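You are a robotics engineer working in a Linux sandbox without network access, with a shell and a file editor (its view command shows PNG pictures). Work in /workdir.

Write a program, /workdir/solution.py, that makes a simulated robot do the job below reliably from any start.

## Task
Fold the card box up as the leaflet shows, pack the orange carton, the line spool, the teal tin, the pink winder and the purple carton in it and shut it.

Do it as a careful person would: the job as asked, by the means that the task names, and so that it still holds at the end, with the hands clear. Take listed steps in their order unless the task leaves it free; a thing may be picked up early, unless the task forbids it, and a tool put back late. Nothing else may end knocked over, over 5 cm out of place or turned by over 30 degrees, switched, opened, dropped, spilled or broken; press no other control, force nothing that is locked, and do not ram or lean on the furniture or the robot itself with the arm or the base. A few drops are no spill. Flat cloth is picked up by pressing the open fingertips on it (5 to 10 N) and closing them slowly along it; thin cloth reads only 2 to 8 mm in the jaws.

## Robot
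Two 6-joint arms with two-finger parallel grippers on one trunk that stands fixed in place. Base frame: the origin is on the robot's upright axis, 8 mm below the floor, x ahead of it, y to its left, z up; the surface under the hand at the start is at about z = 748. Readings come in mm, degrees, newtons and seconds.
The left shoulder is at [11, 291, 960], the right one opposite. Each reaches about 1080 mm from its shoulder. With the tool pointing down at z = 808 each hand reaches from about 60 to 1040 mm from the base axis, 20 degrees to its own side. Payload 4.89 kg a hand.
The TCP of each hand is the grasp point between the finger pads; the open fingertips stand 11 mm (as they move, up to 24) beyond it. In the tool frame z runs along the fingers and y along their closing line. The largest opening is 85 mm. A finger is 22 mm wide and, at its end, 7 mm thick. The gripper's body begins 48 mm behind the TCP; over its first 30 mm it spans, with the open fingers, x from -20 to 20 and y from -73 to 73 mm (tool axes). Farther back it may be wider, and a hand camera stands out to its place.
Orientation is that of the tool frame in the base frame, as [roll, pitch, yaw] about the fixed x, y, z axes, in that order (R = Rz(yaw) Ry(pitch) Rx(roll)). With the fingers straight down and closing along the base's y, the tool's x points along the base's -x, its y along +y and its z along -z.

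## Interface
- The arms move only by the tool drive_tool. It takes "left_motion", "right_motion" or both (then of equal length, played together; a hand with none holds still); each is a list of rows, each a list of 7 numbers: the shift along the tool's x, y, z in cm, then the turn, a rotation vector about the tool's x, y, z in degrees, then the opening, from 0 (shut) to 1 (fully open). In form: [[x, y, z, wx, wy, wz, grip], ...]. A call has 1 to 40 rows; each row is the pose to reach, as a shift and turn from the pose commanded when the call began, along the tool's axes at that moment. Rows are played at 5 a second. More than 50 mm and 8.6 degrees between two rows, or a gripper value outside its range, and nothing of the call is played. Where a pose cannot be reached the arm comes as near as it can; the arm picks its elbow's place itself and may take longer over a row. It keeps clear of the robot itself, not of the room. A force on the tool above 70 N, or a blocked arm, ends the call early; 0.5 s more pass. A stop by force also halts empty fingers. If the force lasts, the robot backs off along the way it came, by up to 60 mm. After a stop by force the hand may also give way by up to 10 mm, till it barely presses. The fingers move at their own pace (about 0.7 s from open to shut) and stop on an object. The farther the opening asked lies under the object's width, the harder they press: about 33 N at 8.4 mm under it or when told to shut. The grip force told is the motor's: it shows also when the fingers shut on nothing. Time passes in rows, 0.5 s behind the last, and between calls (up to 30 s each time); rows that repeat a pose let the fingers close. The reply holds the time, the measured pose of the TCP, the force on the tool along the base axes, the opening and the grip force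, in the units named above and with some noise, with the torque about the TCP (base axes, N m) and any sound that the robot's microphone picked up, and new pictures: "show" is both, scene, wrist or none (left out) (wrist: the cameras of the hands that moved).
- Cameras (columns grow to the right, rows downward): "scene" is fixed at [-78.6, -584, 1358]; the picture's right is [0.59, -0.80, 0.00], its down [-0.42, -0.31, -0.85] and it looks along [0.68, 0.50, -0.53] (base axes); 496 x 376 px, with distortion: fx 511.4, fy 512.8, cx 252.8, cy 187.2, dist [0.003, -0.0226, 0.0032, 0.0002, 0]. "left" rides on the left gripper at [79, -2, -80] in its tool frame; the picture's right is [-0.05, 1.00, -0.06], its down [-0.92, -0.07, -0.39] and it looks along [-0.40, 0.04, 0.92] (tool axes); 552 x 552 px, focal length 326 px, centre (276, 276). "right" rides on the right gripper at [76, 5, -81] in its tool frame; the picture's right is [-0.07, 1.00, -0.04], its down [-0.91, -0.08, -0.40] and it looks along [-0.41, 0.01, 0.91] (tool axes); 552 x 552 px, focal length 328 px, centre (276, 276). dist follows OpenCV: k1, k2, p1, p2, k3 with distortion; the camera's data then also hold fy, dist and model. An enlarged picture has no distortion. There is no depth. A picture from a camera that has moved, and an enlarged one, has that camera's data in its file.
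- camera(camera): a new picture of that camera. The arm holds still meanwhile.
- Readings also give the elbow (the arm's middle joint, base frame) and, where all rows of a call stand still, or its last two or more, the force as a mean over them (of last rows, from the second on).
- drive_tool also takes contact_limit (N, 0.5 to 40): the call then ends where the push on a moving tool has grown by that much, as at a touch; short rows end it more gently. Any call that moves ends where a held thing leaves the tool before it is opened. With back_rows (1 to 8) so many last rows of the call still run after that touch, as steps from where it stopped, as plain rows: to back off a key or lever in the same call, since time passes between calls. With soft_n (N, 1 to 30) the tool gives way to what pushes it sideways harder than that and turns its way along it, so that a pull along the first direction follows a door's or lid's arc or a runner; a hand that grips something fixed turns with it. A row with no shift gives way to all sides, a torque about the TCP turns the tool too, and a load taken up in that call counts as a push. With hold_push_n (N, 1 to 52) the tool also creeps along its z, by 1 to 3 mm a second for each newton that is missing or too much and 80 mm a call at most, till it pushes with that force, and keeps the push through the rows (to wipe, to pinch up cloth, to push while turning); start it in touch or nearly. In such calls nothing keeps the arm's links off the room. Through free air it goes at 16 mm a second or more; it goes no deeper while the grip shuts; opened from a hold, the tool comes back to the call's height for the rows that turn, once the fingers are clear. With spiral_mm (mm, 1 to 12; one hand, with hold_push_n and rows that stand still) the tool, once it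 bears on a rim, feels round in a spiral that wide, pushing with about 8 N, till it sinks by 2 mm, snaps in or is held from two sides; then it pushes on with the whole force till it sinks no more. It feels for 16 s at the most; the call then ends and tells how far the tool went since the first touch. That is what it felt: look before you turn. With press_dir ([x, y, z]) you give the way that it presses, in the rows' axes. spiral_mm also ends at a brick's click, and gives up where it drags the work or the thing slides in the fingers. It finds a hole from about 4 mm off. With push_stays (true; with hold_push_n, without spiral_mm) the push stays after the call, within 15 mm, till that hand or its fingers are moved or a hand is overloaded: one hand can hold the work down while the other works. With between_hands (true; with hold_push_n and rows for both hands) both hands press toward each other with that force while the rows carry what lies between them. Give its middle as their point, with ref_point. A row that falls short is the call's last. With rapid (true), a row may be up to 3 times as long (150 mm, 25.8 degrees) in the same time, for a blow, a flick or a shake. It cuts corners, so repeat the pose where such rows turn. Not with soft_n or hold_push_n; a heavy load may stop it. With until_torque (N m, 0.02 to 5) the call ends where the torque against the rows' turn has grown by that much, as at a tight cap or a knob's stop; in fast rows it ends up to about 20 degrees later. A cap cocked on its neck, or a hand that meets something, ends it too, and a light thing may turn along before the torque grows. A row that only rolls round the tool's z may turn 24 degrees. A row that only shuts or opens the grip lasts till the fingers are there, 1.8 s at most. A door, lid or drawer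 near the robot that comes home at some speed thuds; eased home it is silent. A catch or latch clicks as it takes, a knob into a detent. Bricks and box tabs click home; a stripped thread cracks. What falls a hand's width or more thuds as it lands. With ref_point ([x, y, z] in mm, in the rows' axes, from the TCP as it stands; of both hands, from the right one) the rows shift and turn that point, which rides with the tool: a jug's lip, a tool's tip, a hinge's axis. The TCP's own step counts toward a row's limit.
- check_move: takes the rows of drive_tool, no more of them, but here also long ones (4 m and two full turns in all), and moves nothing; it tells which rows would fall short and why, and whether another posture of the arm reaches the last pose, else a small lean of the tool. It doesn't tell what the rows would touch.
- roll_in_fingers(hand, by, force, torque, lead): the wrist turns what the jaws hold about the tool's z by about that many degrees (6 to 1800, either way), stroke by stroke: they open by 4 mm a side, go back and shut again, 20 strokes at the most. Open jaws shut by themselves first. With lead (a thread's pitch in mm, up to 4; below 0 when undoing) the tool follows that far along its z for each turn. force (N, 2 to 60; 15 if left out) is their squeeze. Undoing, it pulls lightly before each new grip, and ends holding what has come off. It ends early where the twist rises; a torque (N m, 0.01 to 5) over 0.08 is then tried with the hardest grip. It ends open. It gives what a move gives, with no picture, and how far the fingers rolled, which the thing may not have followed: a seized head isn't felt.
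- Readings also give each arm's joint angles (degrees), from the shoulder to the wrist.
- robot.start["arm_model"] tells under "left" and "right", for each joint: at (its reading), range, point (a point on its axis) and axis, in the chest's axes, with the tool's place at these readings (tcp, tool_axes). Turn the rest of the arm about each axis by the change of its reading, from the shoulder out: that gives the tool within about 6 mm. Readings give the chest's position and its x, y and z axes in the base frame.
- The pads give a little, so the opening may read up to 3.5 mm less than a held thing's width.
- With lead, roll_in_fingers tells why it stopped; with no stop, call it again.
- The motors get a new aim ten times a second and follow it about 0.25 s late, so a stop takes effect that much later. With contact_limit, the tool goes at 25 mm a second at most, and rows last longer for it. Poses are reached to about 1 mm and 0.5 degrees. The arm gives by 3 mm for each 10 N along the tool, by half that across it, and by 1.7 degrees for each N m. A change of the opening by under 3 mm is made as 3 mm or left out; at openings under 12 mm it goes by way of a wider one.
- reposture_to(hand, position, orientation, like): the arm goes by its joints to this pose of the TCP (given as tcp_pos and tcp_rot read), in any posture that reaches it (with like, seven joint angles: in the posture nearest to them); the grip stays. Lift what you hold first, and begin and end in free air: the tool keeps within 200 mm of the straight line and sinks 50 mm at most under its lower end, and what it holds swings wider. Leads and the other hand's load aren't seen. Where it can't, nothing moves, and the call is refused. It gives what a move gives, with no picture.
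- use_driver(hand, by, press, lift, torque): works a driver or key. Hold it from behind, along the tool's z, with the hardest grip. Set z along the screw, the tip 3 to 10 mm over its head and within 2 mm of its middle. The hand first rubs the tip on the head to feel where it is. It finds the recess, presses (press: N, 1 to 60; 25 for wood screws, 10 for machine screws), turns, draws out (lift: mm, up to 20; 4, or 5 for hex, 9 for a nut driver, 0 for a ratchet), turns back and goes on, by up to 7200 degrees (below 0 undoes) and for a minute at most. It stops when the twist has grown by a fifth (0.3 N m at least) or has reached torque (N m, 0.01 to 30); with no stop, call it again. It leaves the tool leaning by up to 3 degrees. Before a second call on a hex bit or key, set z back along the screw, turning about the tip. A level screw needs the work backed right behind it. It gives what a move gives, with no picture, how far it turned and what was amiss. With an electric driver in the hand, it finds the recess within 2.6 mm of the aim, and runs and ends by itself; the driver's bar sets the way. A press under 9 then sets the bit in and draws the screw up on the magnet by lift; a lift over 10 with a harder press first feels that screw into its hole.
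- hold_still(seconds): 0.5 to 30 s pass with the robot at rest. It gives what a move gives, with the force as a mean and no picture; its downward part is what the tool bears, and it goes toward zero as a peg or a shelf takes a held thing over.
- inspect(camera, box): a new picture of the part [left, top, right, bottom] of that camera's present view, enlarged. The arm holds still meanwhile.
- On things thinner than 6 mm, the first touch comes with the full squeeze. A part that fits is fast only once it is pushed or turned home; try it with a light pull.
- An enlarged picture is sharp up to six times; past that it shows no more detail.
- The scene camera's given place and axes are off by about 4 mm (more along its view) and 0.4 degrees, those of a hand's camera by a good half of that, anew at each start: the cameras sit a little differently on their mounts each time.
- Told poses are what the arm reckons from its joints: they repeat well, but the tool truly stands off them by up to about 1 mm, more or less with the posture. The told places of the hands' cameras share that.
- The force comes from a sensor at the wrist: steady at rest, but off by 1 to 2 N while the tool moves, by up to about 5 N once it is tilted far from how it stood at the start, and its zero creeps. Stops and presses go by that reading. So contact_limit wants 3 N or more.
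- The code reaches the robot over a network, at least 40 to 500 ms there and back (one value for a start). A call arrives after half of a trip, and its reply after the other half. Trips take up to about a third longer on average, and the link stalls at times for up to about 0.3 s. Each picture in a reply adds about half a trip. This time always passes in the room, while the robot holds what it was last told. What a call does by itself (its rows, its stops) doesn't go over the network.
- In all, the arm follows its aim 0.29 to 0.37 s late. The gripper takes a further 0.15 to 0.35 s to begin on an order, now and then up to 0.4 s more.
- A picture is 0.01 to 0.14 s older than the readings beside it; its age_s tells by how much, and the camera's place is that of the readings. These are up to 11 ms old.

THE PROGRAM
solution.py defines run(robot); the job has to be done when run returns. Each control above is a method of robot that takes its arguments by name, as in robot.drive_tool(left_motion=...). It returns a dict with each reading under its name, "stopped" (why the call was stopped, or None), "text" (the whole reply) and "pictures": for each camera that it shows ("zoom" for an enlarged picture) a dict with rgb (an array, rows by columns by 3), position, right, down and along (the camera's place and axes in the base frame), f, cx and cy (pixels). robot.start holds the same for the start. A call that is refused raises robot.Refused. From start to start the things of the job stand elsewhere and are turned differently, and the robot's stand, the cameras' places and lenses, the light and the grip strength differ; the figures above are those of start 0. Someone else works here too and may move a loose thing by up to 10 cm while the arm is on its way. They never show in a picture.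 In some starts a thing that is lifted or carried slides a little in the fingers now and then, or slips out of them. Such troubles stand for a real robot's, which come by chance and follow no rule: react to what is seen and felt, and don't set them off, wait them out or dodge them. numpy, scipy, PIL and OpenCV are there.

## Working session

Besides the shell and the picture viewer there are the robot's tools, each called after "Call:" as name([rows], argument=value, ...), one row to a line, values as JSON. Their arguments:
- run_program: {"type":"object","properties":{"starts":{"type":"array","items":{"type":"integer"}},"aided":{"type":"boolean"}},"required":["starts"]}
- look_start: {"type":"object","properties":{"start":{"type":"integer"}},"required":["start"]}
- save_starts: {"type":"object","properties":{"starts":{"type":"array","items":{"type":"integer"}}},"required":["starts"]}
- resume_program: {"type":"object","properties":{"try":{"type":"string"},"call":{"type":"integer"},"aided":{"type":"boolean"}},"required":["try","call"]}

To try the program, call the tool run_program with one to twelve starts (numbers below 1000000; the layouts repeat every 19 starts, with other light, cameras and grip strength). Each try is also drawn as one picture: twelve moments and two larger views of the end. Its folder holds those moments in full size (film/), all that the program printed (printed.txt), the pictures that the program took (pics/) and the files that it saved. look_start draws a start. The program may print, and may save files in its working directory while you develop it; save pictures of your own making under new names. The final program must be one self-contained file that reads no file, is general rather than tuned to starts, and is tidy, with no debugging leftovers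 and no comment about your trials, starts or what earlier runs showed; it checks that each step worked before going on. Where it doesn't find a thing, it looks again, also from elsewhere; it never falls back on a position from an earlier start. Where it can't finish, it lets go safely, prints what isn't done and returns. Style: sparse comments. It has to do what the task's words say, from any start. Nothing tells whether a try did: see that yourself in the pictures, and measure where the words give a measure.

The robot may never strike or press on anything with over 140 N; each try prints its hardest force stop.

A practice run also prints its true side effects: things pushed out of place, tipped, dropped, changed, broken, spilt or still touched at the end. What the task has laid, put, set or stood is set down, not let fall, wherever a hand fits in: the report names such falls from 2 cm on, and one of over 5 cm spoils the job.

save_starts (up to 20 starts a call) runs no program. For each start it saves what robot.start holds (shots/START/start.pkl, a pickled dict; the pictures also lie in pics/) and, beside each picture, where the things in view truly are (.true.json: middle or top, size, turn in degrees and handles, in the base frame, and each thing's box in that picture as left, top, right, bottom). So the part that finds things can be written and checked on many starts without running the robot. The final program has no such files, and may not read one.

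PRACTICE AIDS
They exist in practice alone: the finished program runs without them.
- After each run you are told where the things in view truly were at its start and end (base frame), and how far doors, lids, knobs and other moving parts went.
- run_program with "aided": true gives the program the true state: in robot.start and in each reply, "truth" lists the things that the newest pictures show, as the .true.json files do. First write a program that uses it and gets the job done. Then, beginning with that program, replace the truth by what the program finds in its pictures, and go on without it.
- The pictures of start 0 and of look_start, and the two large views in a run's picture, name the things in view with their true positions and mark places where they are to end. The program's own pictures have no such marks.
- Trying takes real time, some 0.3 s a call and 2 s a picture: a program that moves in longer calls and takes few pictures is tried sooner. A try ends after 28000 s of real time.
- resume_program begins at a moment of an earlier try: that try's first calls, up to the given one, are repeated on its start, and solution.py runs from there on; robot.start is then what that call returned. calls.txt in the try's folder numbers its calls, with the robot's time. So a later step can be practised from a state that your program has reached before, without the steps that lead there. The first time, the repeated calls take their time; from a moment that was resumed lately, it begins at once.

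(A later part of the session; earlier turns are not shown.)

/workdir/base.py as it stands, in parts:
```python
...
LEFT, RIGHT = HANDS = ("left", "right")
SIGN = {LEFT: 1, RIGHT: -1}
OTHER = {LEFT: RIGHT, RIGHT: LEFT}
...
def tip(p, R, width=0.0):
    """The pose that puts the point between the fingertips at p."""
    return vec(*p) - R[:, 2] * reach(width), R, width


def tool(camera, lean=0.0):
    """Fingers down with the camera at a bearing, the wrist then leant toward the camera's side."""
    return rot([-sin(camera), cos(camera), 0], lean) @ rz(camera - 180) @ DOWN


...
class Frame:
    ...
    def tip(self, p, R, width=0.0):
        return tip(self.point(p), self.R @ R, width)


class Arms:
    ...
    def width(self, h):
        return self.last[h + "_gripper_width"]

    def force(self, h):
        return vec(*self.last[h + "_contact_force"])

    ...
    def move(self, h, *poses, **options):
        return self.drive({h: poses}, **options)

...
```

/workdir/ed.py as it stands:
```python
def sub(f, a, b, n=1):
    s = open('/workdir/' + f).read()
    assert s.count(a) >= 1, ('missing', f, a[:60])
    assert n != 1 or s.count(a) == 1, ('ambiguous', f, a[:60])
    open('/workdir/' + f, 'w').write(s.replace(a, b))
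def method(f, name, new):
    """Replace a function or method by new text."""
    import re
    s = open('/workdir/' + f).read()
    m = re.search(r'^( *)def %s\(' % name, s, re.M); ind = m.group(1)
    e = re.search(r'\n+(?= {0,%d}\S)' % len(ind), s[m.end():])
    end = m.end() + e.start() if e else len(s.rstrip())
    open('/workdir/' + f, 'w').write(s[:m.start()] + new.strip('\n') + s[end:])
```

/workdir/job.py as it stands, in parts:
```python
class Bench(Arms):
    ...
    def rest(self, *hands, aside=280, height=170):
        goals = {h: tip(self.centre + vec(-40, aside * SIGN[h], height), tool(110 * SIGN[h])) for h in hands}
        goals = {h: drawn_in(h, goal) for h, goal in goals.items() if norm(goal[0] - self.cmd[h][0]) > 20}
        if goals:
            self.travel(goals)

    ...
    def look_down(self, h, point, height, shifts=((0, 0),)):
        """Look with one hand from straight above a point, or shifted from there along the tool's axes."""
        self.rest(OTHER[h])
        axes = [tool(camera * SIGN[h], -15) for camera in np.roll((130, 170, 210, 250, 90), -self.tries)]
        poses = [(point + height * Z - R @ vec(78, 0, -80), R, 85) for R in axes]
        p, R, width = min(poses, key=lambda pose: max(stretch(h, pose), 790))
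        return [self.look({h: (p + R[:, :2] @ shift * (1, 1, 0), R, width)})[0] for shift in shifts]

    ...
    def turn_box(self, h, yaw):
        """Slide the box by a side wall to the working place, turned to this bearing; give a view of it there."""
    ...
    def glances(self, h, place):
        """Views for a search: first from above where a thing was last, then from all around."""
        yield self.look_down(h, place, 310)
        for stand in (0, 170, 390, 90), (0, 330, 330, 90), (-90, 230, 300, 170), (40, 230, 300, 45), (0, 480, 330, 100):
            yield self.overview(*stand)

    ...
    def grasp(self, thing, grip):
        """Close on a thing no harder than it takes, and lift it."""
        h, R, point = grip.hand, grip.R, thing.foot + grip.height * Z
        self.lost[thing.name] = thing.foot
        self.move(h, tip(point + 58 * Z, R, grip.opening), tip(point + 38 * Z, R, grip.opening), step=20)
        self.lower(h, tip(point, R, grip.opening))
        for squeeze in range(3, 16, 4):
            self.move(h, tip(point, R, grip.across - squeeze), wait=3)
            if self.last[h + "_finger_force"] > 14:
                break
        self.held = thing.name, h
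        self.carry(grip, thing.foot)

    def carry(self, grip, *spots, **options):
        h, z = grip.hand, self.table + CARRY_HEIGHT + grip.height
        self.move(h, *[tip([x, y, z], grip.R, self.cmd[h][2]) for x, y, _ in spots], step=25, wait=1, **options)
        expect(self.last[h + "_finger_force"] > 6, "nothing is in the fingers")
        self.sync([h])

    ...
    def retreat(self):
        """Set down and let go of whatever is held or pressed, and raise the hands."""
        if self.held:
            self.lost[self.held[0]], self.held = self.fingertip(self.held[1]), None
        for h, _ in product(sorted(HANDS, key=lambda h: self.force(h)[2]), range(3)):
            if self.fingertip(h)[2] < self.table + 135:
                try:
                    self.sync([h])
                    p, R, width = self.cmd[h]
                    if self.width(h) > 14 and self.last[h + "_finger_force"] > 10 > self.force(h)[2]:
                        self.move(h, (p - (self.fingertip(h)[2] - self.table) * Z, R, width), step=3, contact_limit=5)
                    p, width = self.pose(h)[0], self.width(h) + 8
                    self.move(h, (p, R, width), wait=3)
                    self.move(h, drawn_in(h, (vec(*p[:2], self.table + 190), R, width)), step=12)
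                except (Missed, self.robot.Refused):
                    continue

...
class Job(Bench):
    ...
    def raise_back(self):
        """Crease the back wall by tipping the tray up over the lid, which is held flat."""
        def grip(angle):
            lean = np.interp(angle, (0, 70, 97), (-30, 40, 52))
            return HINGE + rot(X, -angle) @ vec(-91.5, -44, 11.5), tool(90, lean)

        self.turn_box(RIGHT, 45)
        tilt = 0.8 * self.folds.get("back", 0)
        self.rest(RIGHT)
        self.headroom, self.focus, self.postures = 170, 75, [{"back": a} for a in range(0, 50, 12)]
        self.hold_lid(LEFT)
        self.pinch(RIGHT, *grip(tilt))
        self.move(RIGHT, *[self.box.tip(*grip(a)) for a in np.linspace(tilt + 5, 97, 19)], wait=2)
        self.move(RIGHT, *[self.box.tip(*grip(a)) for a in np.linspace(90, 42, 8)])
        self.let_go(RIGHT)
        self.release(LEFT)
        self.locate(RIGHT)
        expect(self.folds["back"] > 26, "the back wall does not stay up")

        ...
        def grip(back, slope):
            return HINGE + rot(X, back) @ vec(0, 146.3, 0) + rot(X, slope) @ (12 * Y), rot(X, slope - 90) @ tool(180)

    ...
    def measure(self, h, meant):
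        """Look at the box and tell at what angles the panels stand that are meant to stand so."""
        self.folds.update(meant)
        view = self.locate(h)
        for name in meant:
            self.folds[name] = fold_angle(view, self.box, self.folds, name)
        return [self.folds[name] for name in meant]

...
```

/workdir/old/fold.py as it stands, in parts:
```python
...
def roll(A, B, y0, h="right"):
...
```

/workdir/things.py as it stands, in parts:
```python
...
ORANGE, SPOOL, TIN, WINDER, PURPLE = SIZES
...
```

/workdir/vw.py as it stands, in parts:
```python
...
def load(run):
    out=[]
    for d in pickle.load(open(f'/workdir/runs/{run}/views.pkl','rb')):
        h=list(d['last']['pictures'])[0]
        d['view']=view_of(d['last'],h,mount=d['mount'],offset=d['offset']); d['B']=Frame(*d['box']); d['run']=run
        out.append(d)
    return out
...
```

Call:
resume_program(try="056_start1902", call=294)

```text
start 1902: the program ran to its end; ended at 889 s after 2 calls; force stops 0; side effects: set stops broken; picture: runs/066_start1902/film.png
truly, at the start (base frame, mm): card box middle [559.0, 77.0, 745.0], turned -70.0 degrees; orange carton middle [646.0, 365.0, 754.0], turned -136.0 degrees; card box inside top [560.0, 77.0, 747.0], turned -70.0 degrees; line spool middle [520.0, 253.0, 753.0], turned -148.0 degrees; teal tin middle [509.0, -148.0, 755.0], turned -113.0 degrees; purple carton middle [622.0, -258.0, 754.0], turned 36.0 degrees; card box left back ear middle [594.0, 207.0, 745.0], turned to 0.0 degrees (shut 90.0, open 0.0); card box left side middle [521.0, 181.0, 745.0], turned to 0.0 degrees (shut 90.0, open 0.0); card box left lid wing middle [669.0, 223.0, 745.0], turned to 0.0 degrees (shut 90.0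, open 0.0); card box left front ear middle [447.0, 154.0, 745.0], turned to 0.0 degrees (shut 90.0, open 0.0); card box back wall middle [632.0, 103.0, 745.0], turned to -0.0 degrees (shut 90.0, open 0.0); card box lid middle [701.0, 128.0, 745.0], turned to -0.0 degrees (shut 90.0, open 0.0); card box front wall middle [485.0, 50.0, 745.0], turned to -0.0 degrees (shut 90.0, open 0.0); card box lid flap middle [765.0, 151.0, 745.0], turned to 0.0 degrees (shut 90.0, open 0.0); card box wall top middle [464.0, 42.0, 745.0], turned to -0.0 degrees (shut 90.0, open 0.0); card box inner wall middle [443.0, 35.0, 745.0], turned to 0.0 degrees (shut 90.0, open 0.0)
truly, at the end (base frame, mm): card box middle [536.0, 94.0, 745.0], turned -90.0 degrees; orange carton middle [570.0, 126.0, 757.0], turned 89.0 degrees; line spool middle [524.0, 151.0, 756.0], turned -114.0 degrees; teal tin middle [523.0, 104.0, 758.0], turned -146.0 degrees; pink winder middle [538.0, 32.0, 756.0], turned 89.0 degrees; purple carton middle [623.0, -258.0, 754.0], turned 36.0 degrees; card box left lid wing middle [665.0, 180.0, 811.0], turned to 92.2 degrees (shut 90.0, open 0.0); card box left side middle [537.0, 186.0, 764.0], turned to 89.5 degrees (shut 90.0, open 0.0); card box right side middle [536.0, 3.0, 764.0], turned to 92.0 degrees (shut 90.0, open 0.0); card box lid flap middle [713.0, 93.0, 843.0], turned to 64.3 degrees (shut 90.0, open 0.0); card box lid middle [671.0, 93.0, 798.0], turned to -0.0 degrees (shut 90.0, open 0.0); card box wall top middle [480.0, 94.0, 784.0], turned to 87.4 degrees (shut 90.0, open 0.0); card box back wall middle [611.0, 94.0, 756.0], turned to 34.9 degrees (shut 90.0, open 0.0); card box inner wall middle [484.0, 94.0, 765.0], turned to 91.5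 degrees (shut 90.0, open 0.0); card box front wall middle [477.0, 94.0, 764.0], turned to 89.2 degrees (shut 90.0, open 0.0)
truly, parts that move: card box left back ear turns from 90 (shut) to 0 (open) degrees: 0 at the start, 0 to 0 on the way, 0 at the end; card box left side turns from 90 (shut) to 0 (open) degrees: 0 at the start, 0 to 89.5 on the way, 89.5 at the end; card box left lid wing turns from 90 (shut) to 0 (open) degrees: 0 at the start, 0 to 92.2 on the way, 92.2 at the end; card box left front ear turns from 90 (shut) to 0 (open) degrees: 0 at the start, 0 to 0 on the way, 0 at the end; card box back wall turns from 90 (shut) to 0 (open) degrees: -0 at the start, -0 to 34.9 on the way, 34.9 at the end; card box lid turns from 90 (shut) to 0 (open) degrees: -0 at the start, -0 to -0 on the way, -0 at the end; card box front wall turns from 90 (shut) to 0 (open) degrees: -0 at the start, -0 to 89.2 on the way, 89.2 at the end; card box lid flap turns from 90 (shut) to 0 (open) degrees: 0 at the start, 0 to 64.3 on the way, 64.3 at the end
time: 888.2
left_tcp_pos: [576.5, 372.2, 936.6]
left_tcp_rot: [179.9, 0.1, 110.1]
left_contact_force: [0.0, -0.5, -0.5]
left_mean force: [0.11, -0.59, -0.29]
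left_ft_torque: [0.03, -0.01, -0.01]
left_gripper_width: 0.0
left_finger_force: 23.8
left_joint angles: [-9.7, 8.7, 0.0, 112.2, 121.0, 89.9, -79.7]
left_elbow: [125.1, 424.0, 1380.0]
right_tcp_pos: [576.1, -187.1, 937.0]
right_tcp_rot: [179.9, 0.0, -110.2]
right_contact_force: [0.7, 0.1, 0.4]
right_mean force: [0.51, 0.09, 0.61]
right_ft_torque: [0.01, 0.04, -0.01]
right_gripper_width: 0.0
right_finger_force: 35.2
right_joint angles: [10.6, 14.8, 0.0, 104.5, 119.2, 90.0, -59.2]
right_elbow: [165.2, -393.1, 1370.9]
right joints allow a turn about the tool's z of: [230.0, -110.0]
chest position: [-0.2, -0.1, 960.1]
chest axes: [[1.0, 0.0, 0.0], [0.0, 1.0, 0.0], [0.0, 0.0, 1.0]]
stops so far: 1
```

```bash
cd /workdir && ls runs/066_start1902/pics runs/066_start1902/film; cat runs/056_start1902/pics/34[45]_right.json; python3 - <<'E'
import cv2,glob,numpy as np
a=cv2.imread(sorted(glob.glob('/workdir/runs/066_start1902/pics/*scene.png'))[-1]); b=cv2.imread('/workdir/runs/066_start1902/film.png')
print(a.shape,b.shape)
b=b[-b.shape[0]*2//5:]; b=cv2.resize(b,None,fx=1200/b.shape[1],fy=1200/b.shape[1]); a=cv2.resize(a,None,fx=1.5,fy=1.5); a=np.pad(a,((0,0),(0,1200-a.shape[1]),(0,0)))
cv2.imwrite('/workdir/v/a.png',np.vstack([a,b]))
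E
```

```text
runs/066_start1902/film:
00_853s.png
01_853s.png
02_853s.png
03_889s.png
04_889s.png
05_889s.png
06_889s.png
07_889s.png
08_889s.png
09_889s.png
10_889s.png
11_889s.png

runs/066_start1902/pics:
351_scene.json
351_scene.png
352_right.json
352_right.png
{"position": [564.2, -231.9, 998.4], "right": [0.4783, 0.8764, -0.0561], "down": [0.8713, -0.4657, 0.1547], "along": [0.1094, -0.1229, -0.9864], "f": 329.3, "cx": 276.0, "cy": 276.0, "age_s": 0.044}{"position": [602.8, -321.7, 1009.2], "right": [0.4779, 0.8763, -0.0614], "down": [0.8719, -0.4648, 0.1541], "along": [0.1064, -0.1272, -0.9862], "f": 329.3, "cx": 276.0, "cy": 276.0, "age_s": 0.02}(376, 496, 3) (1000, 1280, 3)
```

View /workdir/v/a.png

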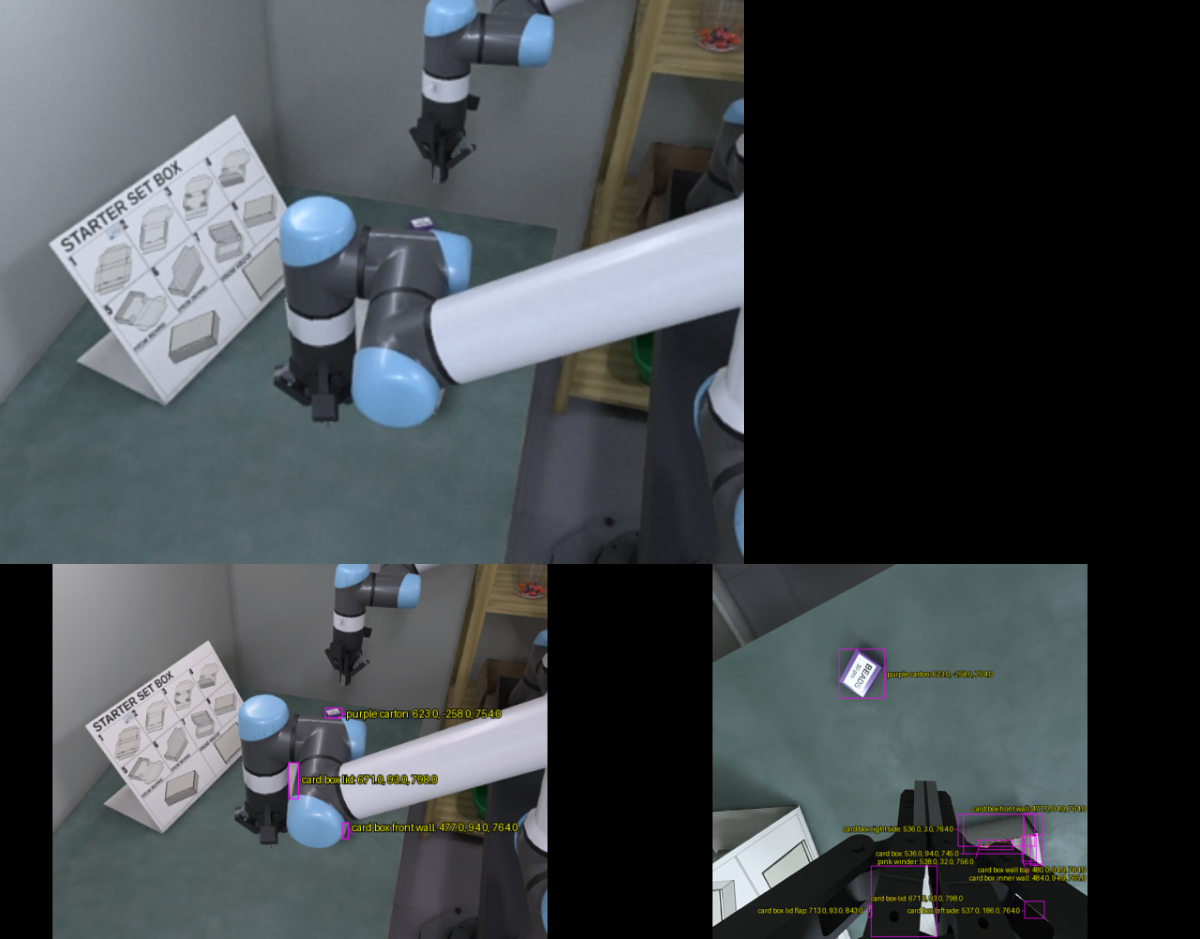

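```bash
cd /workdir && cat t.py | head -30; ls shots | tr '\n' ' '; python3 - <<'E'
import cv2,glob,numpy as np,json
ims=[]
for k in range(19):
    f=glob.glob(f'/workdir/shots/{k}/pics/*scene.png')[0]; im=cv2.resize(cv2.imread(f),(330,250),interpolation=cv2.INTER_AREA); cv2.putText(im,str(k),(4,18),0,.7,(0,255,255),2); ims.append(im)
ims.append(0*im)
cv2.imwrite('/workdir/v/a.png',np.vstack([np.hstack(ims[i:i+5]) for i in range(0,20,5)]))
E
```

```text
exec(open('/workdir/base.py').read()); exec(open('/workdir/see.py').read()); exec(open('/workdir/things.py').read())
from data import *
from mont import mont
import time
def view_of(r,h,**k):
    return View(r['pictures'][h],(vec(*r[h+'_tcp_pos']),Rot.from_euler('xyz',r[h+'_tcp_rot'],degrees=True).as_matrix()),**k)
def calib(i):
    S,T=survey(i); b=T['card box']; B=Frame([*b['centre'][:2],b['foot_top_z'][0]],b['yaw'])
    vs=[view_of(S['survey'],h) for h in HANDS]
    t0=time.time(); F=search(vs,vec(620,0,742),{},range(0,360,6)); t1=time.time()
    out={}
    for h in HANDS:
        z=S['touch '+h][h+'_tcp_pos'][2]-reach(0)-3
        vs=[view_of(S[k],h) for k in('survey','fore','aft')]
        G,_=refine(vs[:1],Frame([*F.o[:2],z],F.yaw),{},spans=(10,5))
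        G,m=refine(vs,G,{},calibrate=True)
        out[h]=G,m,vs
    return S,T,B,F,out,(t1-t0,time.time()-t1)
def crop(v,p,r=45):
    u=v.project(vec(*p)); im=cv2.getRectSubPix(v.rgb,(2*r,2*r),tuple(np.clip(u.round(),0,551)+.5))[...,::-1]
    return cv2.resize(im,(160,160),interpolation=cv2.INTER_NEAREST)
0 1 10 11 12 13 14 15 16 17 18 19 2 20 21 22 23 24 25 26 27 28 29 3 30 31 32 33 34 35 36 37 38 39 4 40 41 42 43 44 45 46 47 48 49 5 50 51 52 53 54 55 56 57 58 59 6 7 8 9 
```

View /workdir/v/a.png

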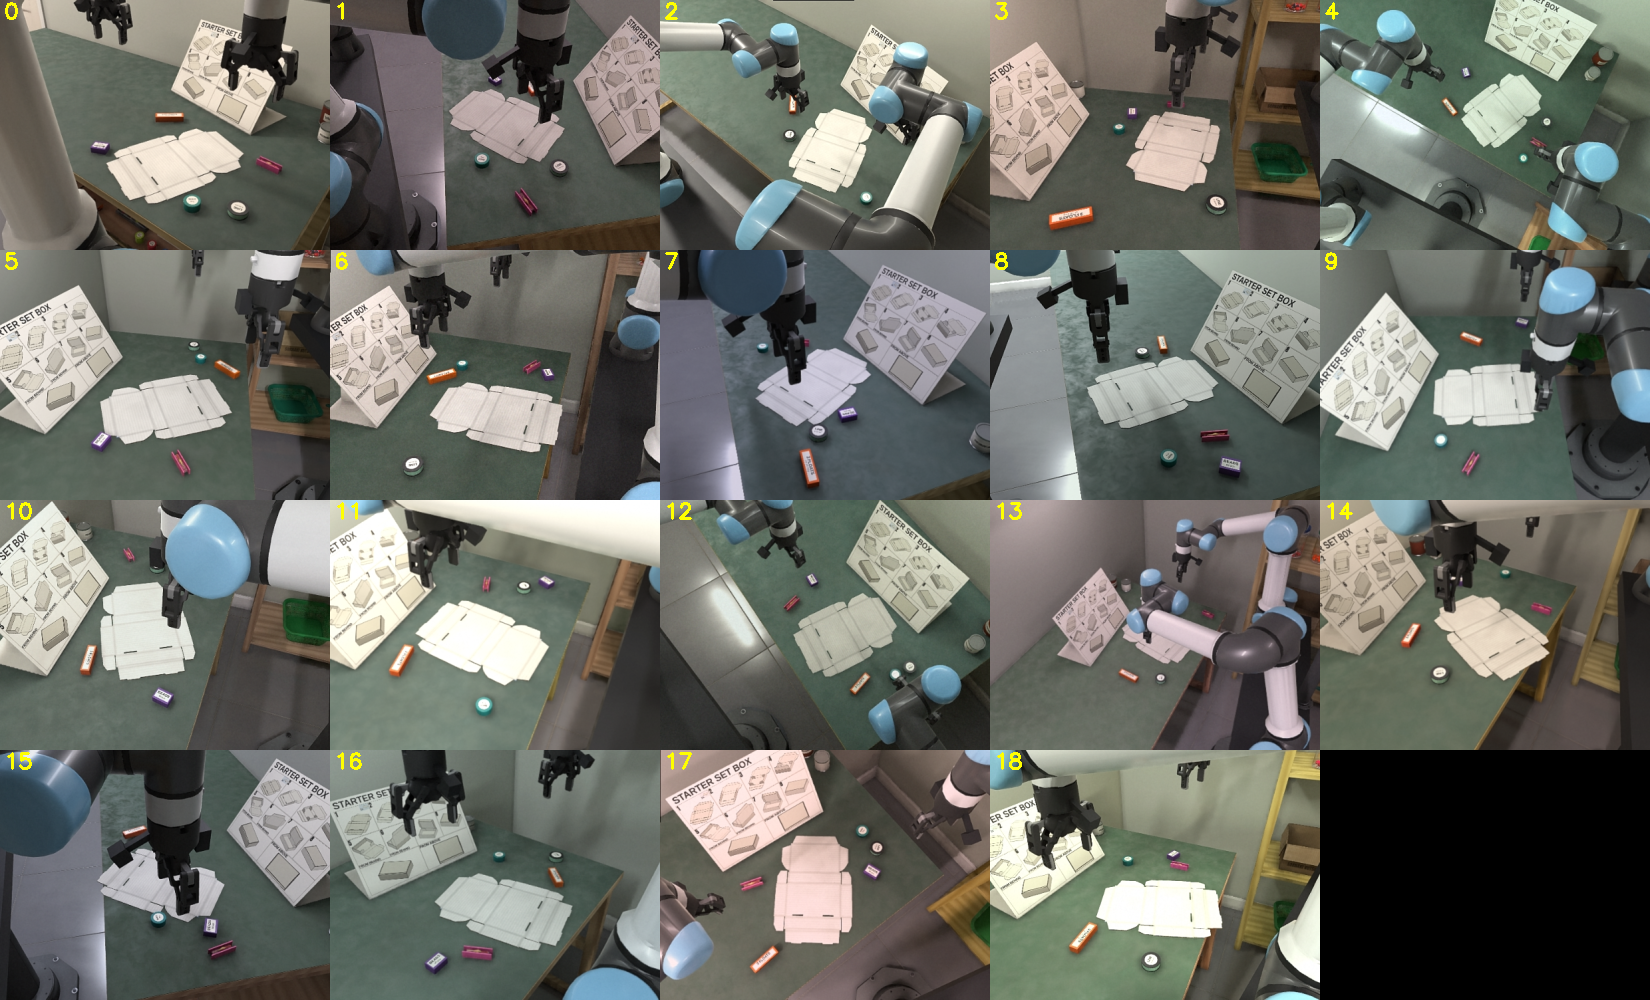

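```bash
cd /workdir && cat > room.py <<'E'
import cv2,glob,numpy as np,json,pickle
def ground(j,uv,z):
    r=np.array(j['right'])*(uv[0]-j['cx'])/j['f']+np.array(j['down'])*(uv[1]-j['cy'])/j.get('fy',j['f'])+np.array(j['along']); p=np.array(j['position']); return (p+r*(z-p[2])/r[2]).round()
if __name__=='__main__':
    j=json.load(open('runs/066_start1902/pics/351_scene.json'))
    print('1902 post',ground(j,(560/1.5,412/1.5),0),'corner',ground(j,(557/1.5,230/1.5),743),'front',ground(j,(507/1.5,560/1.5),743),'right',ground(j,(290/1.5,187/1.5),743))
    for k,post,corner,front in ((14,(1576-1320,683-500),(1573-1320,591-500),(1490-1320,745-500)),(18,(1241-990,947-750),(1237-990,853-750),(1197-990,997-750))):
        j=json.load(open(glob.glob(f'shots/{k}/pics/*scene.json')[0])); s=496/330
        print(k,'post',ground(j,np.array(post)*s,0),'corner',ground(j,np.array(corner)*s,743),'front',ground(j,np.array(front)*s,743))
    S=pickle.load(open('shots/2/start.pkl','rb'))
    for jn in S['arm_model']['right']['joints']: print(jn)
    for k in range(19):
        T=json.load(open(glob.glob(f'shots/{k}/pics/*scene.true.json')[0])); T=T if isinstance(T,list) else T['things']
        S=pickle.load(open(f'shots/{k}/start.pkl','rb'))
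        print(k,'R',np.round(S['right_tcp_pos'][:2]),'q1',S['right_joint angles'][0],'box',[np.round(t['centre'][:2]).tolist() for t in T if t['name']=='card box'],'ymin',min([np.round(t['centre'][:2]).tolist() for t in T if 'card box' not in t['name']],key=lambda p:p[1]))
E
python3 room.py
```

```text
1902 post [ 279. -516.    0.] corner [ 377. -337.  743.] front [332. 394. 743.] right [ 943. -307.  743.]
14 post [ 178. -646.   -0.] corner [ 329. -444.  743.] front [438. 234. 743.]
18 post [ 379. -579.    0.] corner [ 449. -365.  743.] front [242. 293. 743.]Traceback (most recent call last):
  File "/workdir/room.py", line 11, in <module>
    for jn in S['arm_model']['right']['joints']: print(jn)
              ~~~~~~~~~~~~~~~~~~~~~~~^^^^^^^^^^
KeyError: 'joints'
```

```bash
cd /workdir && python3 - <<'E'
from ed import *
sub('job.py','''        """Look with one hand from straight above a point, or shifted from there along the tool's axes."""
        self.rest(OTHER[h])
        axes = [tool(camera * SIGN[h], -15) for camera in np.roll((130, 170, 210, 250, 90), -self.tries)]
''','''        """Look with one hand from straight above a point, or shifted from there along the tool's axes."""
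        self.rest(OTHER[h])
        # Far to the side the wrist keeps inboard of the camera, as furniture stands beside the table.
        cameras = (130, 90) if SIGN[h] * (point - self.centre)[1] > 180 else (130, 170, 210, 250, 90)
        axes = [tool(camera * SIGN[h], -15) for camera in np.roll(cameras, -self.tries)]
''')
sub('job.py','(0, 480, 330, 100)','(0, 330, 330, 250)')
sub('job.py','''        for squeeze in range(3, 16, 4):
            self.move(h, tip(point, R, grip.across - squeeze), wait=3)
            if self.last[h + "_finger_force"] > 14:
''','''        for squeeze in np.arange(4.5 if thing.name in (ORANGE, PURPLE) else 3, 16, 3.1):
            self.move(h, tip(point, R, grip.across - squeeze), wait=3)
            if self.last[h + "_finger_force"] > 7.5:
''')
sub('job.py','"_finger_force"] > 6, "nothing','"_finger_force"] > 4, "nothing')
sub('job.py','''self.width(h) > 14 and self.last[h + "_finger_force"] > 10 > self.force(h)[2]:''','''self.width(h) > 14 and self.last[h + "_finger_force"] > 4 and self.force(h)[2] < 10:''')
sub('job.py','''        self.turn_box(RIGHT, 45)
        flap, = self.measure(RIGHT, {"flap": 0})
''','''        self.focus, self.sight = 125, (None, None)
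        self.turn_box(RIGHT, 45)
        flap, = self.measure(RIGHT, {"flap": 0})
''')
E
grep -n "hold\b\|press<" runs/057_start1902/log.txt | head -8 | cut -c1-140; ./mk 'MAXMISS=8'; awk 'length>120' base.py see.py things.py job.py
```

```text
33:25 t80 travel<hold<hands_at R[34.8,-0.1,49.7] F[-1,-0,1] w30.0/0
34:26 t82 lower<press<hold R[35.0,0.6,13.8] F[-1,1,1] w30.0/0
35:27 t84 press<hold<hands_at R[35.4,1.3,6.3] F[-1,-8,44] w31.9/8
60:46 t144 travel<hold<hands_at L[-34.5,0.6,50.1] F[2,1,0] w30.4/0
61:47 t147 lower<press<hold L[-34.9,0.3,13.6] F[0,-0,-0] w30.4/0
62:48 t150 press<hold<hands_at L[-34.9,1.0,6.0] F[3,-7,47] w31.9/10
80:61 t195 travel<hold<hands_at L[-35.3,-1.0,49.3] F[1,1,-0] w30.0/0
81:62 t197 lower<press<hold L[-34.8,0.6,13.8] F[1,0,-1] w30.0/0
```

Call:
run_program(starts=[1902,1904,1907,1908,13,17], aided=true)

```text
start 1902: the program ran to its end; ended at 1001 s after 338 calls; force stops 0; side effects: none; picture: runs/067_start1902/film.png
truly, at the start (base frame, mm): card box middle [559.0, 77.0, 745.0], turned -70.0 degrees; orange carton middle [646.0, 365.0, 754.0], turned -136.0 degrees; card box inside top [560.0, 77.0, 747.0], turned -70.0 degrees; line spool middle [520.0, 253.0, 753.0], turned -148.0 degrees; teal tin middle [509.0, -148.0, 755.0], turned -113.0 degrees; purple carton middle [622.0, -258.0, 754.0], turned 36.0 degrees; card box left back ear middle [594.0, 207.0, 745.0], turned to 0.0 degrees (shut 90.0, open 0.0); card box left side middle [521.0, 181.0, 745.0], turned to 0.0 degrees (shut 90.0, open 0.0); card box left lid wing middle [669.0, 223.0, 745.0], turned to 0.0 degrees (shut 90.0, open 0.0); card box left front ear middle [447.0, 154.0, 745.0], turned to 0.0 degrees (shut 90.0, open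 0.0); card box back wall middle [632.0, 103.0, 745.0], turned to -0.0 degrees (shut 90.0, open 0.0); card box lid middle [701.0, 128.0, 745.0], turned to -0.0 degrees (shut 90.0, open 0.0); card box front wall middle [485.0, 50.0, 745.0], turned to -0.0 degrees (shut 90.0, open 0.0); card box lid flap middle [765.0, 151.0, 745.0], turned to 0.0 degrees (shut 90.0, open 0.0); card box wall top middle [464.0, 42.0, 745.0], turned to -0.0 degrees (shut 90.0, open 0.0); card box inner wall middle [443.0, 35.0, 745.0], turned to 0.0 degrees (shut 90.0, open 0.0)
truly, at the end (base frame, mm): card box wall top middle [595.0, -41.0, 784.0], turned to 87.2 degrees (shut 90.0, open 0.0); card box front wall middle [594.0, -44.0, 764.0], turned to 89.2 degrees (shut 90.0, open 0.0); card box inner wall middle [596.0, -37.0, 765.0], turned to 91.8 degrees (shut 90.0, open 0.0); card box lid flap middle [596.0, -33.0, 767.0], turned to 85.2 degrees (shut 90.0, open 0.0); card box lid middle [606.0, 21.0, 783.0], turned to 94.0 degrees (shut 90.0, open 0.0); card box right side middle [694.0, -1.0, 764.0], turned to 92.0 degrees (shut 90.0, open 0.0); card box left side middle [515.0, 30.0, 764.0], turned to 89.8 degrees (shut 90.0, open 0.0); card box back wall middle [615.0, 74.0, 764.0], turned to 86.7 degrees (shut 90.0, open 0.0)
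truly, parts that move: card box left back ear turns from 90 (shut) to 0 (open) degrees: 0 at the start, -70.4 to 168.3 on the way, 89.3 at the end; card box left side turns from 90 (shut) to 0 (open) degrees: 0 at the start, 0 to 157.9 on the way, 89.8 at the end; card box left lid wing turns from 90 (shut) to 0 (open) degrees: 0 at the start, 0 to 160.5 on the way, 92 at the end; card box left front ear turns from 90 (shut) to 0 (open) degrees: 0 at the start, -70.4 to 169.1 on the way, 89.5 at the end; card box back wall turns from 90 (shut) to 0 (open) degrees: -0 at the start, -0.2 to 91.6 on the way, 86.7 at the end; card box lid turns from 90 (shut) to 0 (open) degrees: -0 at the start, -0.1 to 94 on the way, 94 at the end; card box front wall turns from 90 (shut) to 0 (open) degrees: -0 at the start, -0 to 91.8 on the way, 89.2 at the end; card box lid flap turns from 90 (shut) to 0 (open) degrees: 0 at the start, 0 to 127.9 on the way, 85.2 at the end
Setback: nothing is in the fingers.
finished
t=1001 BW=86 FW=89 IW=91 LBE=89 LFE=89 LLW=92 LS=89 LID=94 LF=85 RBE=89 RFE=89 RLW=93 RS=92 WT=87

start 1904: the program ran to its end; ended at 920 s after 347 calls; force stops 0; side effects: none; picture: runs/067_start1904/film.png
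truly, at the start (base frame, mm): card box middle [663.0, -19.0, 748.0], turned -116.0 degrees; orange carton middle [604.0, 192.0, 757.0], turned 63.0 degrees; card box inside top [665.0, -20.0, 749.0], turned -116.0 degrees; line spool middle [732.0, -255.0, 755.0], turned -48.0 degrees; teal tin middle [531.0, -220.0, 756.0], turned -140.0 degrees; pink winder middle [621.0, -259.0, 757.0], turned 174.0 degrees; purple carton middle [792.0, 198.0, 756.0], turned 42.0 degrees; card box left front ear middle [640.0, 114.0, 748.0], turned to 0.0 degrees (shut 90.0, open 0.0); card box left side middle [712.0, 80.0, 748.0], turned to 0.0 degrees (shut 90.0, open 0.0); card box wall top middle [573.0, 24.0, 748.0], turned to -0.0 degrees (shut 90.0, open 0.0); card box front wall middle [593.0, 15.0, 748.0], turned to -0.0 degrees (shut 90.0, open 0.0); card box inner wall middle [553.0, 34.0, 748.0], turned to 0.0 degrees (shut 90.0, open 0.0); card box left back ear middle [781.0, 46.0, 748.0], turned to 0.0 degrees (shut 90.0, open 0.0); card box back wall middle [734.0, -54.0, 748.0], turned to -0.0 degrees (shut 90.0, open 0.0); card box left lid wing middle [846.0, 4.0, 748.0], turned to 0.0 degrees (shut 90.0, open 0.0); card box right front ear middle [544.0, -84.0, 748.0], turned to 0.0 degrees (shut 90.0, open 0.0)
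truly, at the end (base frame, mm): card box middle [677.0, -119.0, 748.0], turned -10.0 degrees; card box wall top middle [667.0, -174.0, 786.0], turned to 87.8 degrees (shut 90.0, open 0.0); card box front wall middle [667.0, -178.0, 767.0], turned to 89.2 degrees (shut 90.0, open 0.0); card box inner wall middle [668.0, -171.0, 768.0], turned to 91.1 degrees (shut 90.0, open 0.0); card box lid flap middle [669.0, -166.0, 769.0], turned to 85.1 degrees (shut 90.0, open 0.0); card box lid middle [678.0, -112.0, 785.0], turned to 94.1 degrees (shut 90.0, open 0.0); card box right lid wing middle [763.0, -129.0, 771.0], turned to 92.8 degrees (shut 90.0, open 0.0); card box right side middle [767.0, -135.0, 767.0], turned to 92.0 degrees (shut 90.0, open 0.0); card box left side middle [587.0, -103.0, 767.0], turned to 89.9 degrees (shut 90.0, open 0.0); card box back wall middle [688.0, -60.0, 767.0], turned to 86.7 degrees (shut 90.0, open 0.0); primer tin middle [1041.0, -365.0, 771.0], turned -105.0 degrees
truly, parts that move: card box left front ear turns from 90 (shut) to 0 (open) degrees: 0 at the start, -69.9 to 168.8 on the way, 89.5 at the end; card box left side turns from 90 (shut) to 0 (open) degrees: 0 at the start, 0 to 157.7 on the way, 89.9 at the end; card box wall top turns from 90 (shut) to 0 (open) degrees: -0 at the start, -0 to 97.1 on the way, 87.8 at the end; card box front wall turns from 90 (shut) to 0 (open) degrees: -0 at the start, -0 to 91.7 on the way, 89.2 at the end; card box inner wall turns from 90 (shut) to 0 (open) degrees: 0 at the start, 0 to 102.6 on the way, 91.1 at the end; card box left back ear turns from 90 (shut) to 0 (open) degrees: 0 at the start, -69.9 to 166.7 on the way, 89.2 at the end; card box back wall turns from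 90 (shut) to 0 (open) degrees: -0 at the start, -0.4 to 91.4 on the way, 86.7 at the end; card box left lid wing turns from 90 (shut) to 0 (open) degrees: 0 at the start, 0 to 162.7 on the way, 92.6 at the end
Setback: stopped in row 12 (right hand): the held thing left the tool; the commanded pose is now the measured one.
finished
t=920 BW=86 FW=89 IW=91 LBE=89 LFE=89 LLW=92 LS=89 LID=94 LF=85 RBE=89 RFE=89 RLW=92 RS=92 WT=87

start 1907: the program ran to its end; ended at 982 s after 340 calls; force stops 0; side effects: none; picture: runs/067_start1907/film.png
truly, at the start (base frame, mm): card box middle [790.0, 29.0, 738.0], turned -63.0 degrees; orange carton middle [685.0, -253.0, 746.0], turned -99.0 degrees; card box inside top [792.0, 29.0, 739.0], turned -63.0 degrees; line spool middle [748.0, -161.0, 745.0], turned -39.0 degrees; teal tin middle [717.0, 291.0, 746.0], turned -31.0 degrees; pink winder middle [854.0, 272.0, 746.0], turned -115.0 degrees; purple carton middle [850.0, -132.0, 747.0], turned 174.0 degrees; card box left side middle [740.0, 127.0, 738.0], turned to 0.0 degrees (shut 90.0, open 0.0); card box left front ear middle [670.0, 91.0, 738.0], turned to 0.0 degrees (shut 90.0, open 0.0); card box left back ear middle [810.0, 162.0, 738.0], turned to 0.0 degrees (shut 90.0, open 0.0); card box inner wall middle [681.0, -27.0, 738.0], turned to 0.0 degrees (shut 90.0, open 0.0); card box wall top middle [701.0, -17.0, 738.0], turned to -0.0 degrees (shut 90.0, open 0.0); card box right front ear middle [769.0, -106.0, 738.0], turned to 0.0 degrees (shut 90.0, open 0.0); card box front wall middle [720.0, -7.0, 738.0], turned to -0.0 degrees (shut 90.0, open 0.0); card box left lid wing middle [882.0, 188.0, 738.0], turned to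 0.0 degrees (shut 90.0, open 0.0); card box right side middle [840.0, -70.0, 738.0], turned to 0.0 degrees (shut 90.0, open 0.0)
truly, at the end (base frame, mm): card box middle [716.0, -75.0, 738.0], turned -11.0 degrees; card box wall top middle [706.0, -130.0, 776.0], turned to 87.1 degrees (shut 90.0, open 0.0); card box front wall middle [705.0, -134.0, 757.0], turned to 89.2 degrees (shut 90.0, open 0.0); card box inner wall middle [706.0, -127.0, 758.0], turned to 91.8 degrees (shut 90.0, open 0.0); card box lid flap middle [707.0, -122.0, 760.0], turned to 85.5 degrees (shut 90.0, open 0.0); card box lid middle [717.0, -68.0, 775.0], turned to 93.7 degrees (shut 90.0, open 0.0); card box right side middle [805.0, -92.0, 757.0], turned to 92.0 degrees (shut 90.0, open 0.0); card box left lid wing middle [632.0, -55.0, 762.0], turned to 91.5 degrees (shut 90.0, open 0.0); card box left side middle [626.0, -58.0, 757.0], turned to 89.7 degrees (shut 90.0, open 0.0); card box back wall middle [727.0, -16.0, 757.0], turned to 86.7 degrees (shut 90.0, open 0.0)
truly, parts that move: card box left side turns from 90 (shut) to 0 (open) degrees: 0 at the start, 0 to 155.6 on the way, 89.7 at the end; card box left front ear turns from 90 (shut) to 0 (open) degrees: 0 at the start, -63.1 to 166.8 on the way, 89.5 at the end; card box left back ear turns from 90 (shut) to 0 (open) degrees: 0 at the start, -63.1 to 167 on the way, 89.2 at the end; card box inner wall turns from 90 (shut) to 0 (open) degrees: 0 at the start, 0 to 104.3 on the way, 91.8 at the end; card box wall top turns from 90 (shut) to 0 (open) degrees: -0 at the start, -0 to 97.4 on the way, 87.1 at the end; card box right front ear turns from 90 (shut) to 0 (open) degrees: 0 at the start, -69.3 to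 168 on the way, 89.5 at the end; card box front wall turns from 90 (shut) to 0 (open) degrees: -0 at the start, -0 to 91.4 on the way, 89.2 at the end; card box left lid wing turns from 90 (shut) to 0 (open) degrees: 0 at the start, 0 to 161 on the way, 91.5 at the end
finished
t=982 BW=86 FW=89 IW=91 LBE=89 LFE=89 LLW=91 LS=89 LID=93 LF=85 RBE=89 RFE=89 RLW=92 RS=92 WT=87

start 1908: the program ran to its end; ended at 937 s after 328 calls; force stops 0; side effects: none; picture: runs/067_start1908/film.png
truly, at the start (base frame, mm): card box middle [622.0, 53.0, 751.0], turned -74.0 degrees; orange carton middle [733.0, 290.0, 760.0], turned -93.0 degrees; card box inside top [624.0, 53.0, 753.0], turned -74.0 degrees; line spool middle [655.0, 252.0, 758.0], turned 112.0 degrees; teal tin middle [659.0, -215.0, 760.0], turned -138.0 degrees; pink winder middle [789.0, -164.0, 759.0], turned -94.0 degrees; purple carton middle [795.0, -263.0, 760.0], turned -27.0 degrees; card box left front ear middle [516.0, 137.0, 751.0], turned to 0.0 degrees (shut 90.0, open 0.0); card box left side middle [592.0, 159.0, 751.0], turned to 0.0 degrees (shut 90.0, open 0.0); card box right front ear middle [577.0, -75.0, 751.0], turned to 0.0 degrees (shut 90.0, open 0.0); card box left back ear middle [666.0, 180.0, 751.0], turned to 0.0 degrees (shut 90.0, open 0.0); card box right side middle [653.0, -54.0, 751.0], turned to 0.0 degrees (shut 90.0, open 0.0); card box front wall middle [547.0, 31.0, 751.0], turned to -0.0 degrees (shut 90.0, open 0.0); card box wall top middle [526.0, 25.0, 751.0], turned to -0.0 degrees (shut 90.0, open 0.0); card box inner wall middle [505.0, 19.0, 751.0], turned to 0.0 degrees (shut 90.0, open 0.0); card box left lid wing middle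 [742.0, 192.0, 751.0], turned to 0.0 degrees (shut 90.0, open 0.0)
truly, at the end (base frame, mm): card box middle [647.0, -20.0, 751.0], turned -10.0 degrees; card box wall top middle [637.0, -76.0, 789.0], turned to 87.3 degrees (shut 90.0, open 0.0); card box front wall middle [637.0, -79.0, 770.0], turned to 89.2 degrees (shut 90.0, open 0.0); card box inner wall middle [638.0, -72.0, 771.0], turned to 91.6 degrees (shut 90.0, open 0.0); card box lid flap middle [639.0, -67.0, 773.0], turned to 85.3 degrees (shut 90.0, open 0.0); card box lid middle [648.0, -13.0, 789.0], turned to 93.9 degrees (shut 90.0, open 0.0); card box right lid wing middle [733.0, -31.0, 775.0], turned to 93.1 degrees (shut 90.0, open 0.0); card box right side middle [737.0, -37.0, 770.0], turned to 92.0 degrees (shut 90.0, open 0.0); card box left side middle [557.0, -4.0, 770.0], turned to 90.1 degrees (shut 90.0, open 0.0); card box back wall middle [658.0, 39.0, 770.0], turned to 86.7 degrees (shut 90.0, open 0.0)
truly, parts that move: card box left front ear turns from 90 (shut) to 0 (open) degrees: 0 at the start, -69.4 to 168.6 on the way, 89.5 at the end; card box left side turns from 90 (shut) to 0 (open) degrees: 0 at the start, 0 to 157.6 on the way, 90.1 at the end; card box right front ear turns from 90 (shut) to 0 (open) degrees: 0 at the start, -69.2 to 169.1 on the way, 89.5 at the end; card box left back ear turns from 90 (shut) to 0 (open) degrees: 0 at the start, -69.4 to 167 on the way, 89.2 at the end; card box right side turns from 90 (shut) to 0 (open) degrees: 0 at the start, 0 to 157.5 on the way, 92 at the end; card box front wall turns from 90 (shut) to 0 (open) degrees: -0 at the start, -0 to 91.8 on the way, 89.2 at the end; card box wall top turns from 90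 (shut) to 0 (open) degrees: -0 at the start, -0 to 97.2 on the way, 87.3 at the end; card box inner wall turns from 90 (shut) to 0 (open) degrees: 0 at the start, 0 to 103.7 on the way, 91.6 at the end
Setback: the fingers met something.
finished
t=937 BW=86 FW=89 IW=91 LBE=89 LFE=89 LLW=91 LS=90 LID=93 LF=85 RBE=89 RFE=89 RLW=93 RS=92 WT=87

start 13: the program ran to its end; ended at 895 s after 329 calls; force stops 0; side effects: none; picture: runs/067_start13/film.png
truly, at the start (base frame, mm): card box middle [579.0, -211.0, 734.0], turned -109.0 degrees; orange carton middle [668.0, 68.0, 743.0], turned 167.0 degrees; card box inside top [581.0, -211.0, 736.0], turned -109.0 degrees; line spool middle [521.0, 35.0, 741.0], turned 101.0 degrees; teal tin middle [424.0, -299.0, 743.0], turned 4.0 degrees; pink winder middle [410.0, -467.0, 742.0], turned 72.0 degrees; purple carton middle [585.0, -441.0, 742.0], turned 153.0 degrees; card box right back ear middle [618.0, -340.0, 734.0], turned to 0.0 degrees (shut 90.0, open 0.0); card box right side middle [544.0, -315.0, 734.0], turned to 0.0 degrees (shut 90.0, open 0.0); card box right lid wing middle [693.0, -355.0, 734.0], turned to 0.0 degrees (shut 90.0, open 0.0); card box left front ear middle [540.0, -81.0, 734.0], turned to -0.0 degrees (shut 90.0, open 0.0); card box right front ear middle [469.0, -290.0, 734.0], turned to -0.0 degrees (shut 90.0, open 0.0); card box left side middle [615.0, -106.0, 734.0], turned to 0.0 degrees (shut 90.0, open 0.0); card box back wall middle [654.0, -236.0, 734.0], turned to -0.0 degrees (shut 90.0, open 0.0); card box lid middle [723.0, -259.0, 734.0], turned to 0.0 degrees (shut 90.0, open 0.0); card box left back ear middle [688.0, -131.0, 734.0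], turned to 0.0 degrees (shut 90.0, open 0.0)
truly, at the end (base frame, mm): card box middle [597.0, -282.0, 734.0], turned -11.0 degrees; card box inside top [598.0, -280.0, 736.0], turned -11.0 degrees; card box wall top middle [587.0, -337.0, 772.0], turned to 89.4 degrees (shut 90.0, open 0.0); card box front wall middle [586.0, -340.0, 753.0], turned to 89.2 degrees (shut 90.0, open 0.0); card box inner wall middle [588.0, -333.0, 754.0], turned to 89.5 degrees (shut 90.0, open 0.0); card box lid flap middle [588.0, -329.0, 755.0], turned to 85.0 degrees (shut 90.0, open 0.0); card box lid middle [599.0, -275.0, 771.0], turned to 94.2 degrees (shut 90.0, open 0.0); card box right side middle [687.0, -299.0, 753.0], turned to 91.9 degrees (shut 90.0, open 0.0); card box left side middle [507.0, -265.0, 753.0], turned to 89.9 degrees (shut 90.0, open 0.0); card box back wall middle [609.0, -223.0, 753.0], turned to 86.8 degrees (shut 90.0, open 0.0); primer tin middle [933.0, -547.0, 760.0], turned -36.0 degrees; card box leaflet middle [944.0, -148.0, 865.0], turned -95.0 degrees
truly, parts that move: card box right back ear turns from 90 (shut) to 0 (open) degrees: 0 at the start, -69.6 to 166.5 on the way, 89.4 at the end; card box right side turns from 90 (shut) to 0 (open) degrees: 0 at the start, 0 to 157.6 on the way, 91.9 at the end; card box right lid wing turns from 90 (shut) to 0 (open) degrees: 0 at the start, 0 to 162.2 on the way, 92.2 at the end; card box left front ear turns from 90 (shut) to 0 (open) degrees: -0 at the start, -70.7 to 167.1 on the way, 89.5 at the end; card box right front ear turns from 90 (shut) to 0 (open) degrees: -0 at the start, -69.6 to 166.9 on the way, 89.5 at the end; card box left side turns from 90 (shut) to 0 (open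) degrees: 0 at the start, 0 to 157.9 on the way, 89.9 at the end; card box back wall turns from 90 (shut) to 0 (open) degrees: -0 at the start, -0.1 to 91.7 on the way, 86.8 at the end; card box lid turns from 90 (shut) to 0 (open) degrees: 0 at the start, 0 to 94.2 on the way, 94.2 at the end
finished
t=895 BW=86 FW=89 IW=89 LBE=89 LFE=89 LLW=92 LS=89 LID=94 LF=85 RBE=89 RFE=89 RLW=92 RS=91 WT=89

start 17: the program ran to its end; ended at 909 s after 322 calls; force stops 0; side effects: none; picture: runs/067_start17/film.png
truly, at the start (base frame, mm): card box middle [567.0, 210.0, 749.0], turned -114.0 degrees; orange carton middle [447.0, 422.0, 758.0], turned -70.0 degrees; card box inside top [568.0, 209.0, 751.0], turned -114.0 degrees; line spool middle [652.0, -66.0, 756.0], turned 136.0 degrees; teal tin middle [731.0, -46.0, 757.0], turned -56.0 degrees; pink winder middle [698.0, 383.0, 758.0], turned 177.0 degrees; purple carton middle [579.0, -12.0, 758.0], turned -146.0 degrees; card box left front ear middle [539.0, 343.0, 749.0], turned to 0.0 degrees (shut 90.0, open 0.0); card box left side middle [611.0, 311.0, 749.0], turned to 0.0 degrees (shut 90.0, open 0.0); card box left back ear middle [682.0, 279.0, 749.0], turned to 0.0 degrees (shut 90.0, open 0.0); card box wall top middle [475.0, 250.0, 749.0], turned to -0.0 degrees (shut 90.0, open 0.0); card box inner wall middle [455.0, 259.0, 749.0], turned to 0.0 degrees (shut 90.0, open 0.0); card box front wall middle [495.0, 241.0, 749.0], turned to -0.0 degrees (shut 90.0, open 0.0); card box right back ear middle [593.0, 78.0, 749.0], turned to 0.0 degrees (shut 90.0, open 0.0); card box right lid wing middle [666.0, 55.0, 749.0], turned to 0.0 degrees (shut 90.0, open 0.0);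 card box right side middle [522.0, 109.0, 749.0], turned to 0.0 degrees (shut 90.0, open 0.0)
truly, at the end (base frame, mm): card box middle [606.0, 113.0, 749.0], turned -10.0 degrees; card box inside top [606.0, 115.0, 751.0], turned -10.0 degrees; card box wall top middle [597.0, 58.0, 788.0], turned to 86.1 degrees (shut 90.0, open 0.0); card box front wall middle [596.0, 55.0, 768.0], turned to 89.2 degrees (shut 90.0, open 0.0); card box inner wall middle [597.0, 62.0, 769.0], turned to 92.8 degrees (shut 90.0, open 0.0); card box lid flap middle [598.0, 66.0, 771.0], turned to 85.2 degrees (shut 90.0, open 0.0); card box lid middle [607.0, 120.0, 786.0], turned to 94.1 degrees (shut 90.0, open 0.0); card box right side middle [696.0, 98.0, 768.0], turned to 92.0 degrees (shut 90.0, open 0.0); card box left lid wing middle [522.0, 133.0, 773.0], turned to 92.1 degrees (shut 90.0, open 0.0); card box left side middle [516.0, 129.0, 768.0], turned to 90.1 degrees (shut 90.0, open 0.0); card box back wall middle [616.0, 173.0, 768.0], turned to 86.7 degrees (shut 90.0, open 0.0); card box leaflet middle [916.0, 277.0, 880.0], turned -79.0 degrees
truly, parts that move: card box left front ear turns from 90 (shut) to 0 (open) degrees: 0 at the start, -71.3 to 168.2 on the way, 89.5 at the end; card box left side turns from 90 (shut) to 0 (open) degrees: 0 at the start, 0 to 158.1 on the way, 90.1 at the end; card box left back ear turns from 90 (shut) to 0 (open) degrees: 0 at the start, -71.3 to 169.2 on the way, 89.3 at the end; card box wall top turns from 90 (shut) to 0 (open) degrees: -0 at the start, -0 to 96.7 on the way, 86.1 at the end; card box inner wall turns from 90 (shut) to 0 (open) degrees: 0 at the start, 0 to 106.4 on the way, 92.8 at the end;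 card box front wall turns from 90 (shut) to 0 (open) degrees: -0 at the start, -0 to 91.8 on the way, 89.2 at the end; card box right back ear turns from 90 (shut) to 0 (open) degrees: 0 at the start, -68 to 168.2 on the way, 89.4 at the end; card box right lid wing turns from 90 (shut) to 0 (open) degrees: 0 at the start, 0 to 164 on the way, 93.3 at the end
finished
t=909 BW=86 FW=89 IW=92 LBE=89 LFE=89 LLW=92 LS=90 LID=94 LF=85 RBE=89 RFE=89 RLW=93 RS=92 WT=86
```

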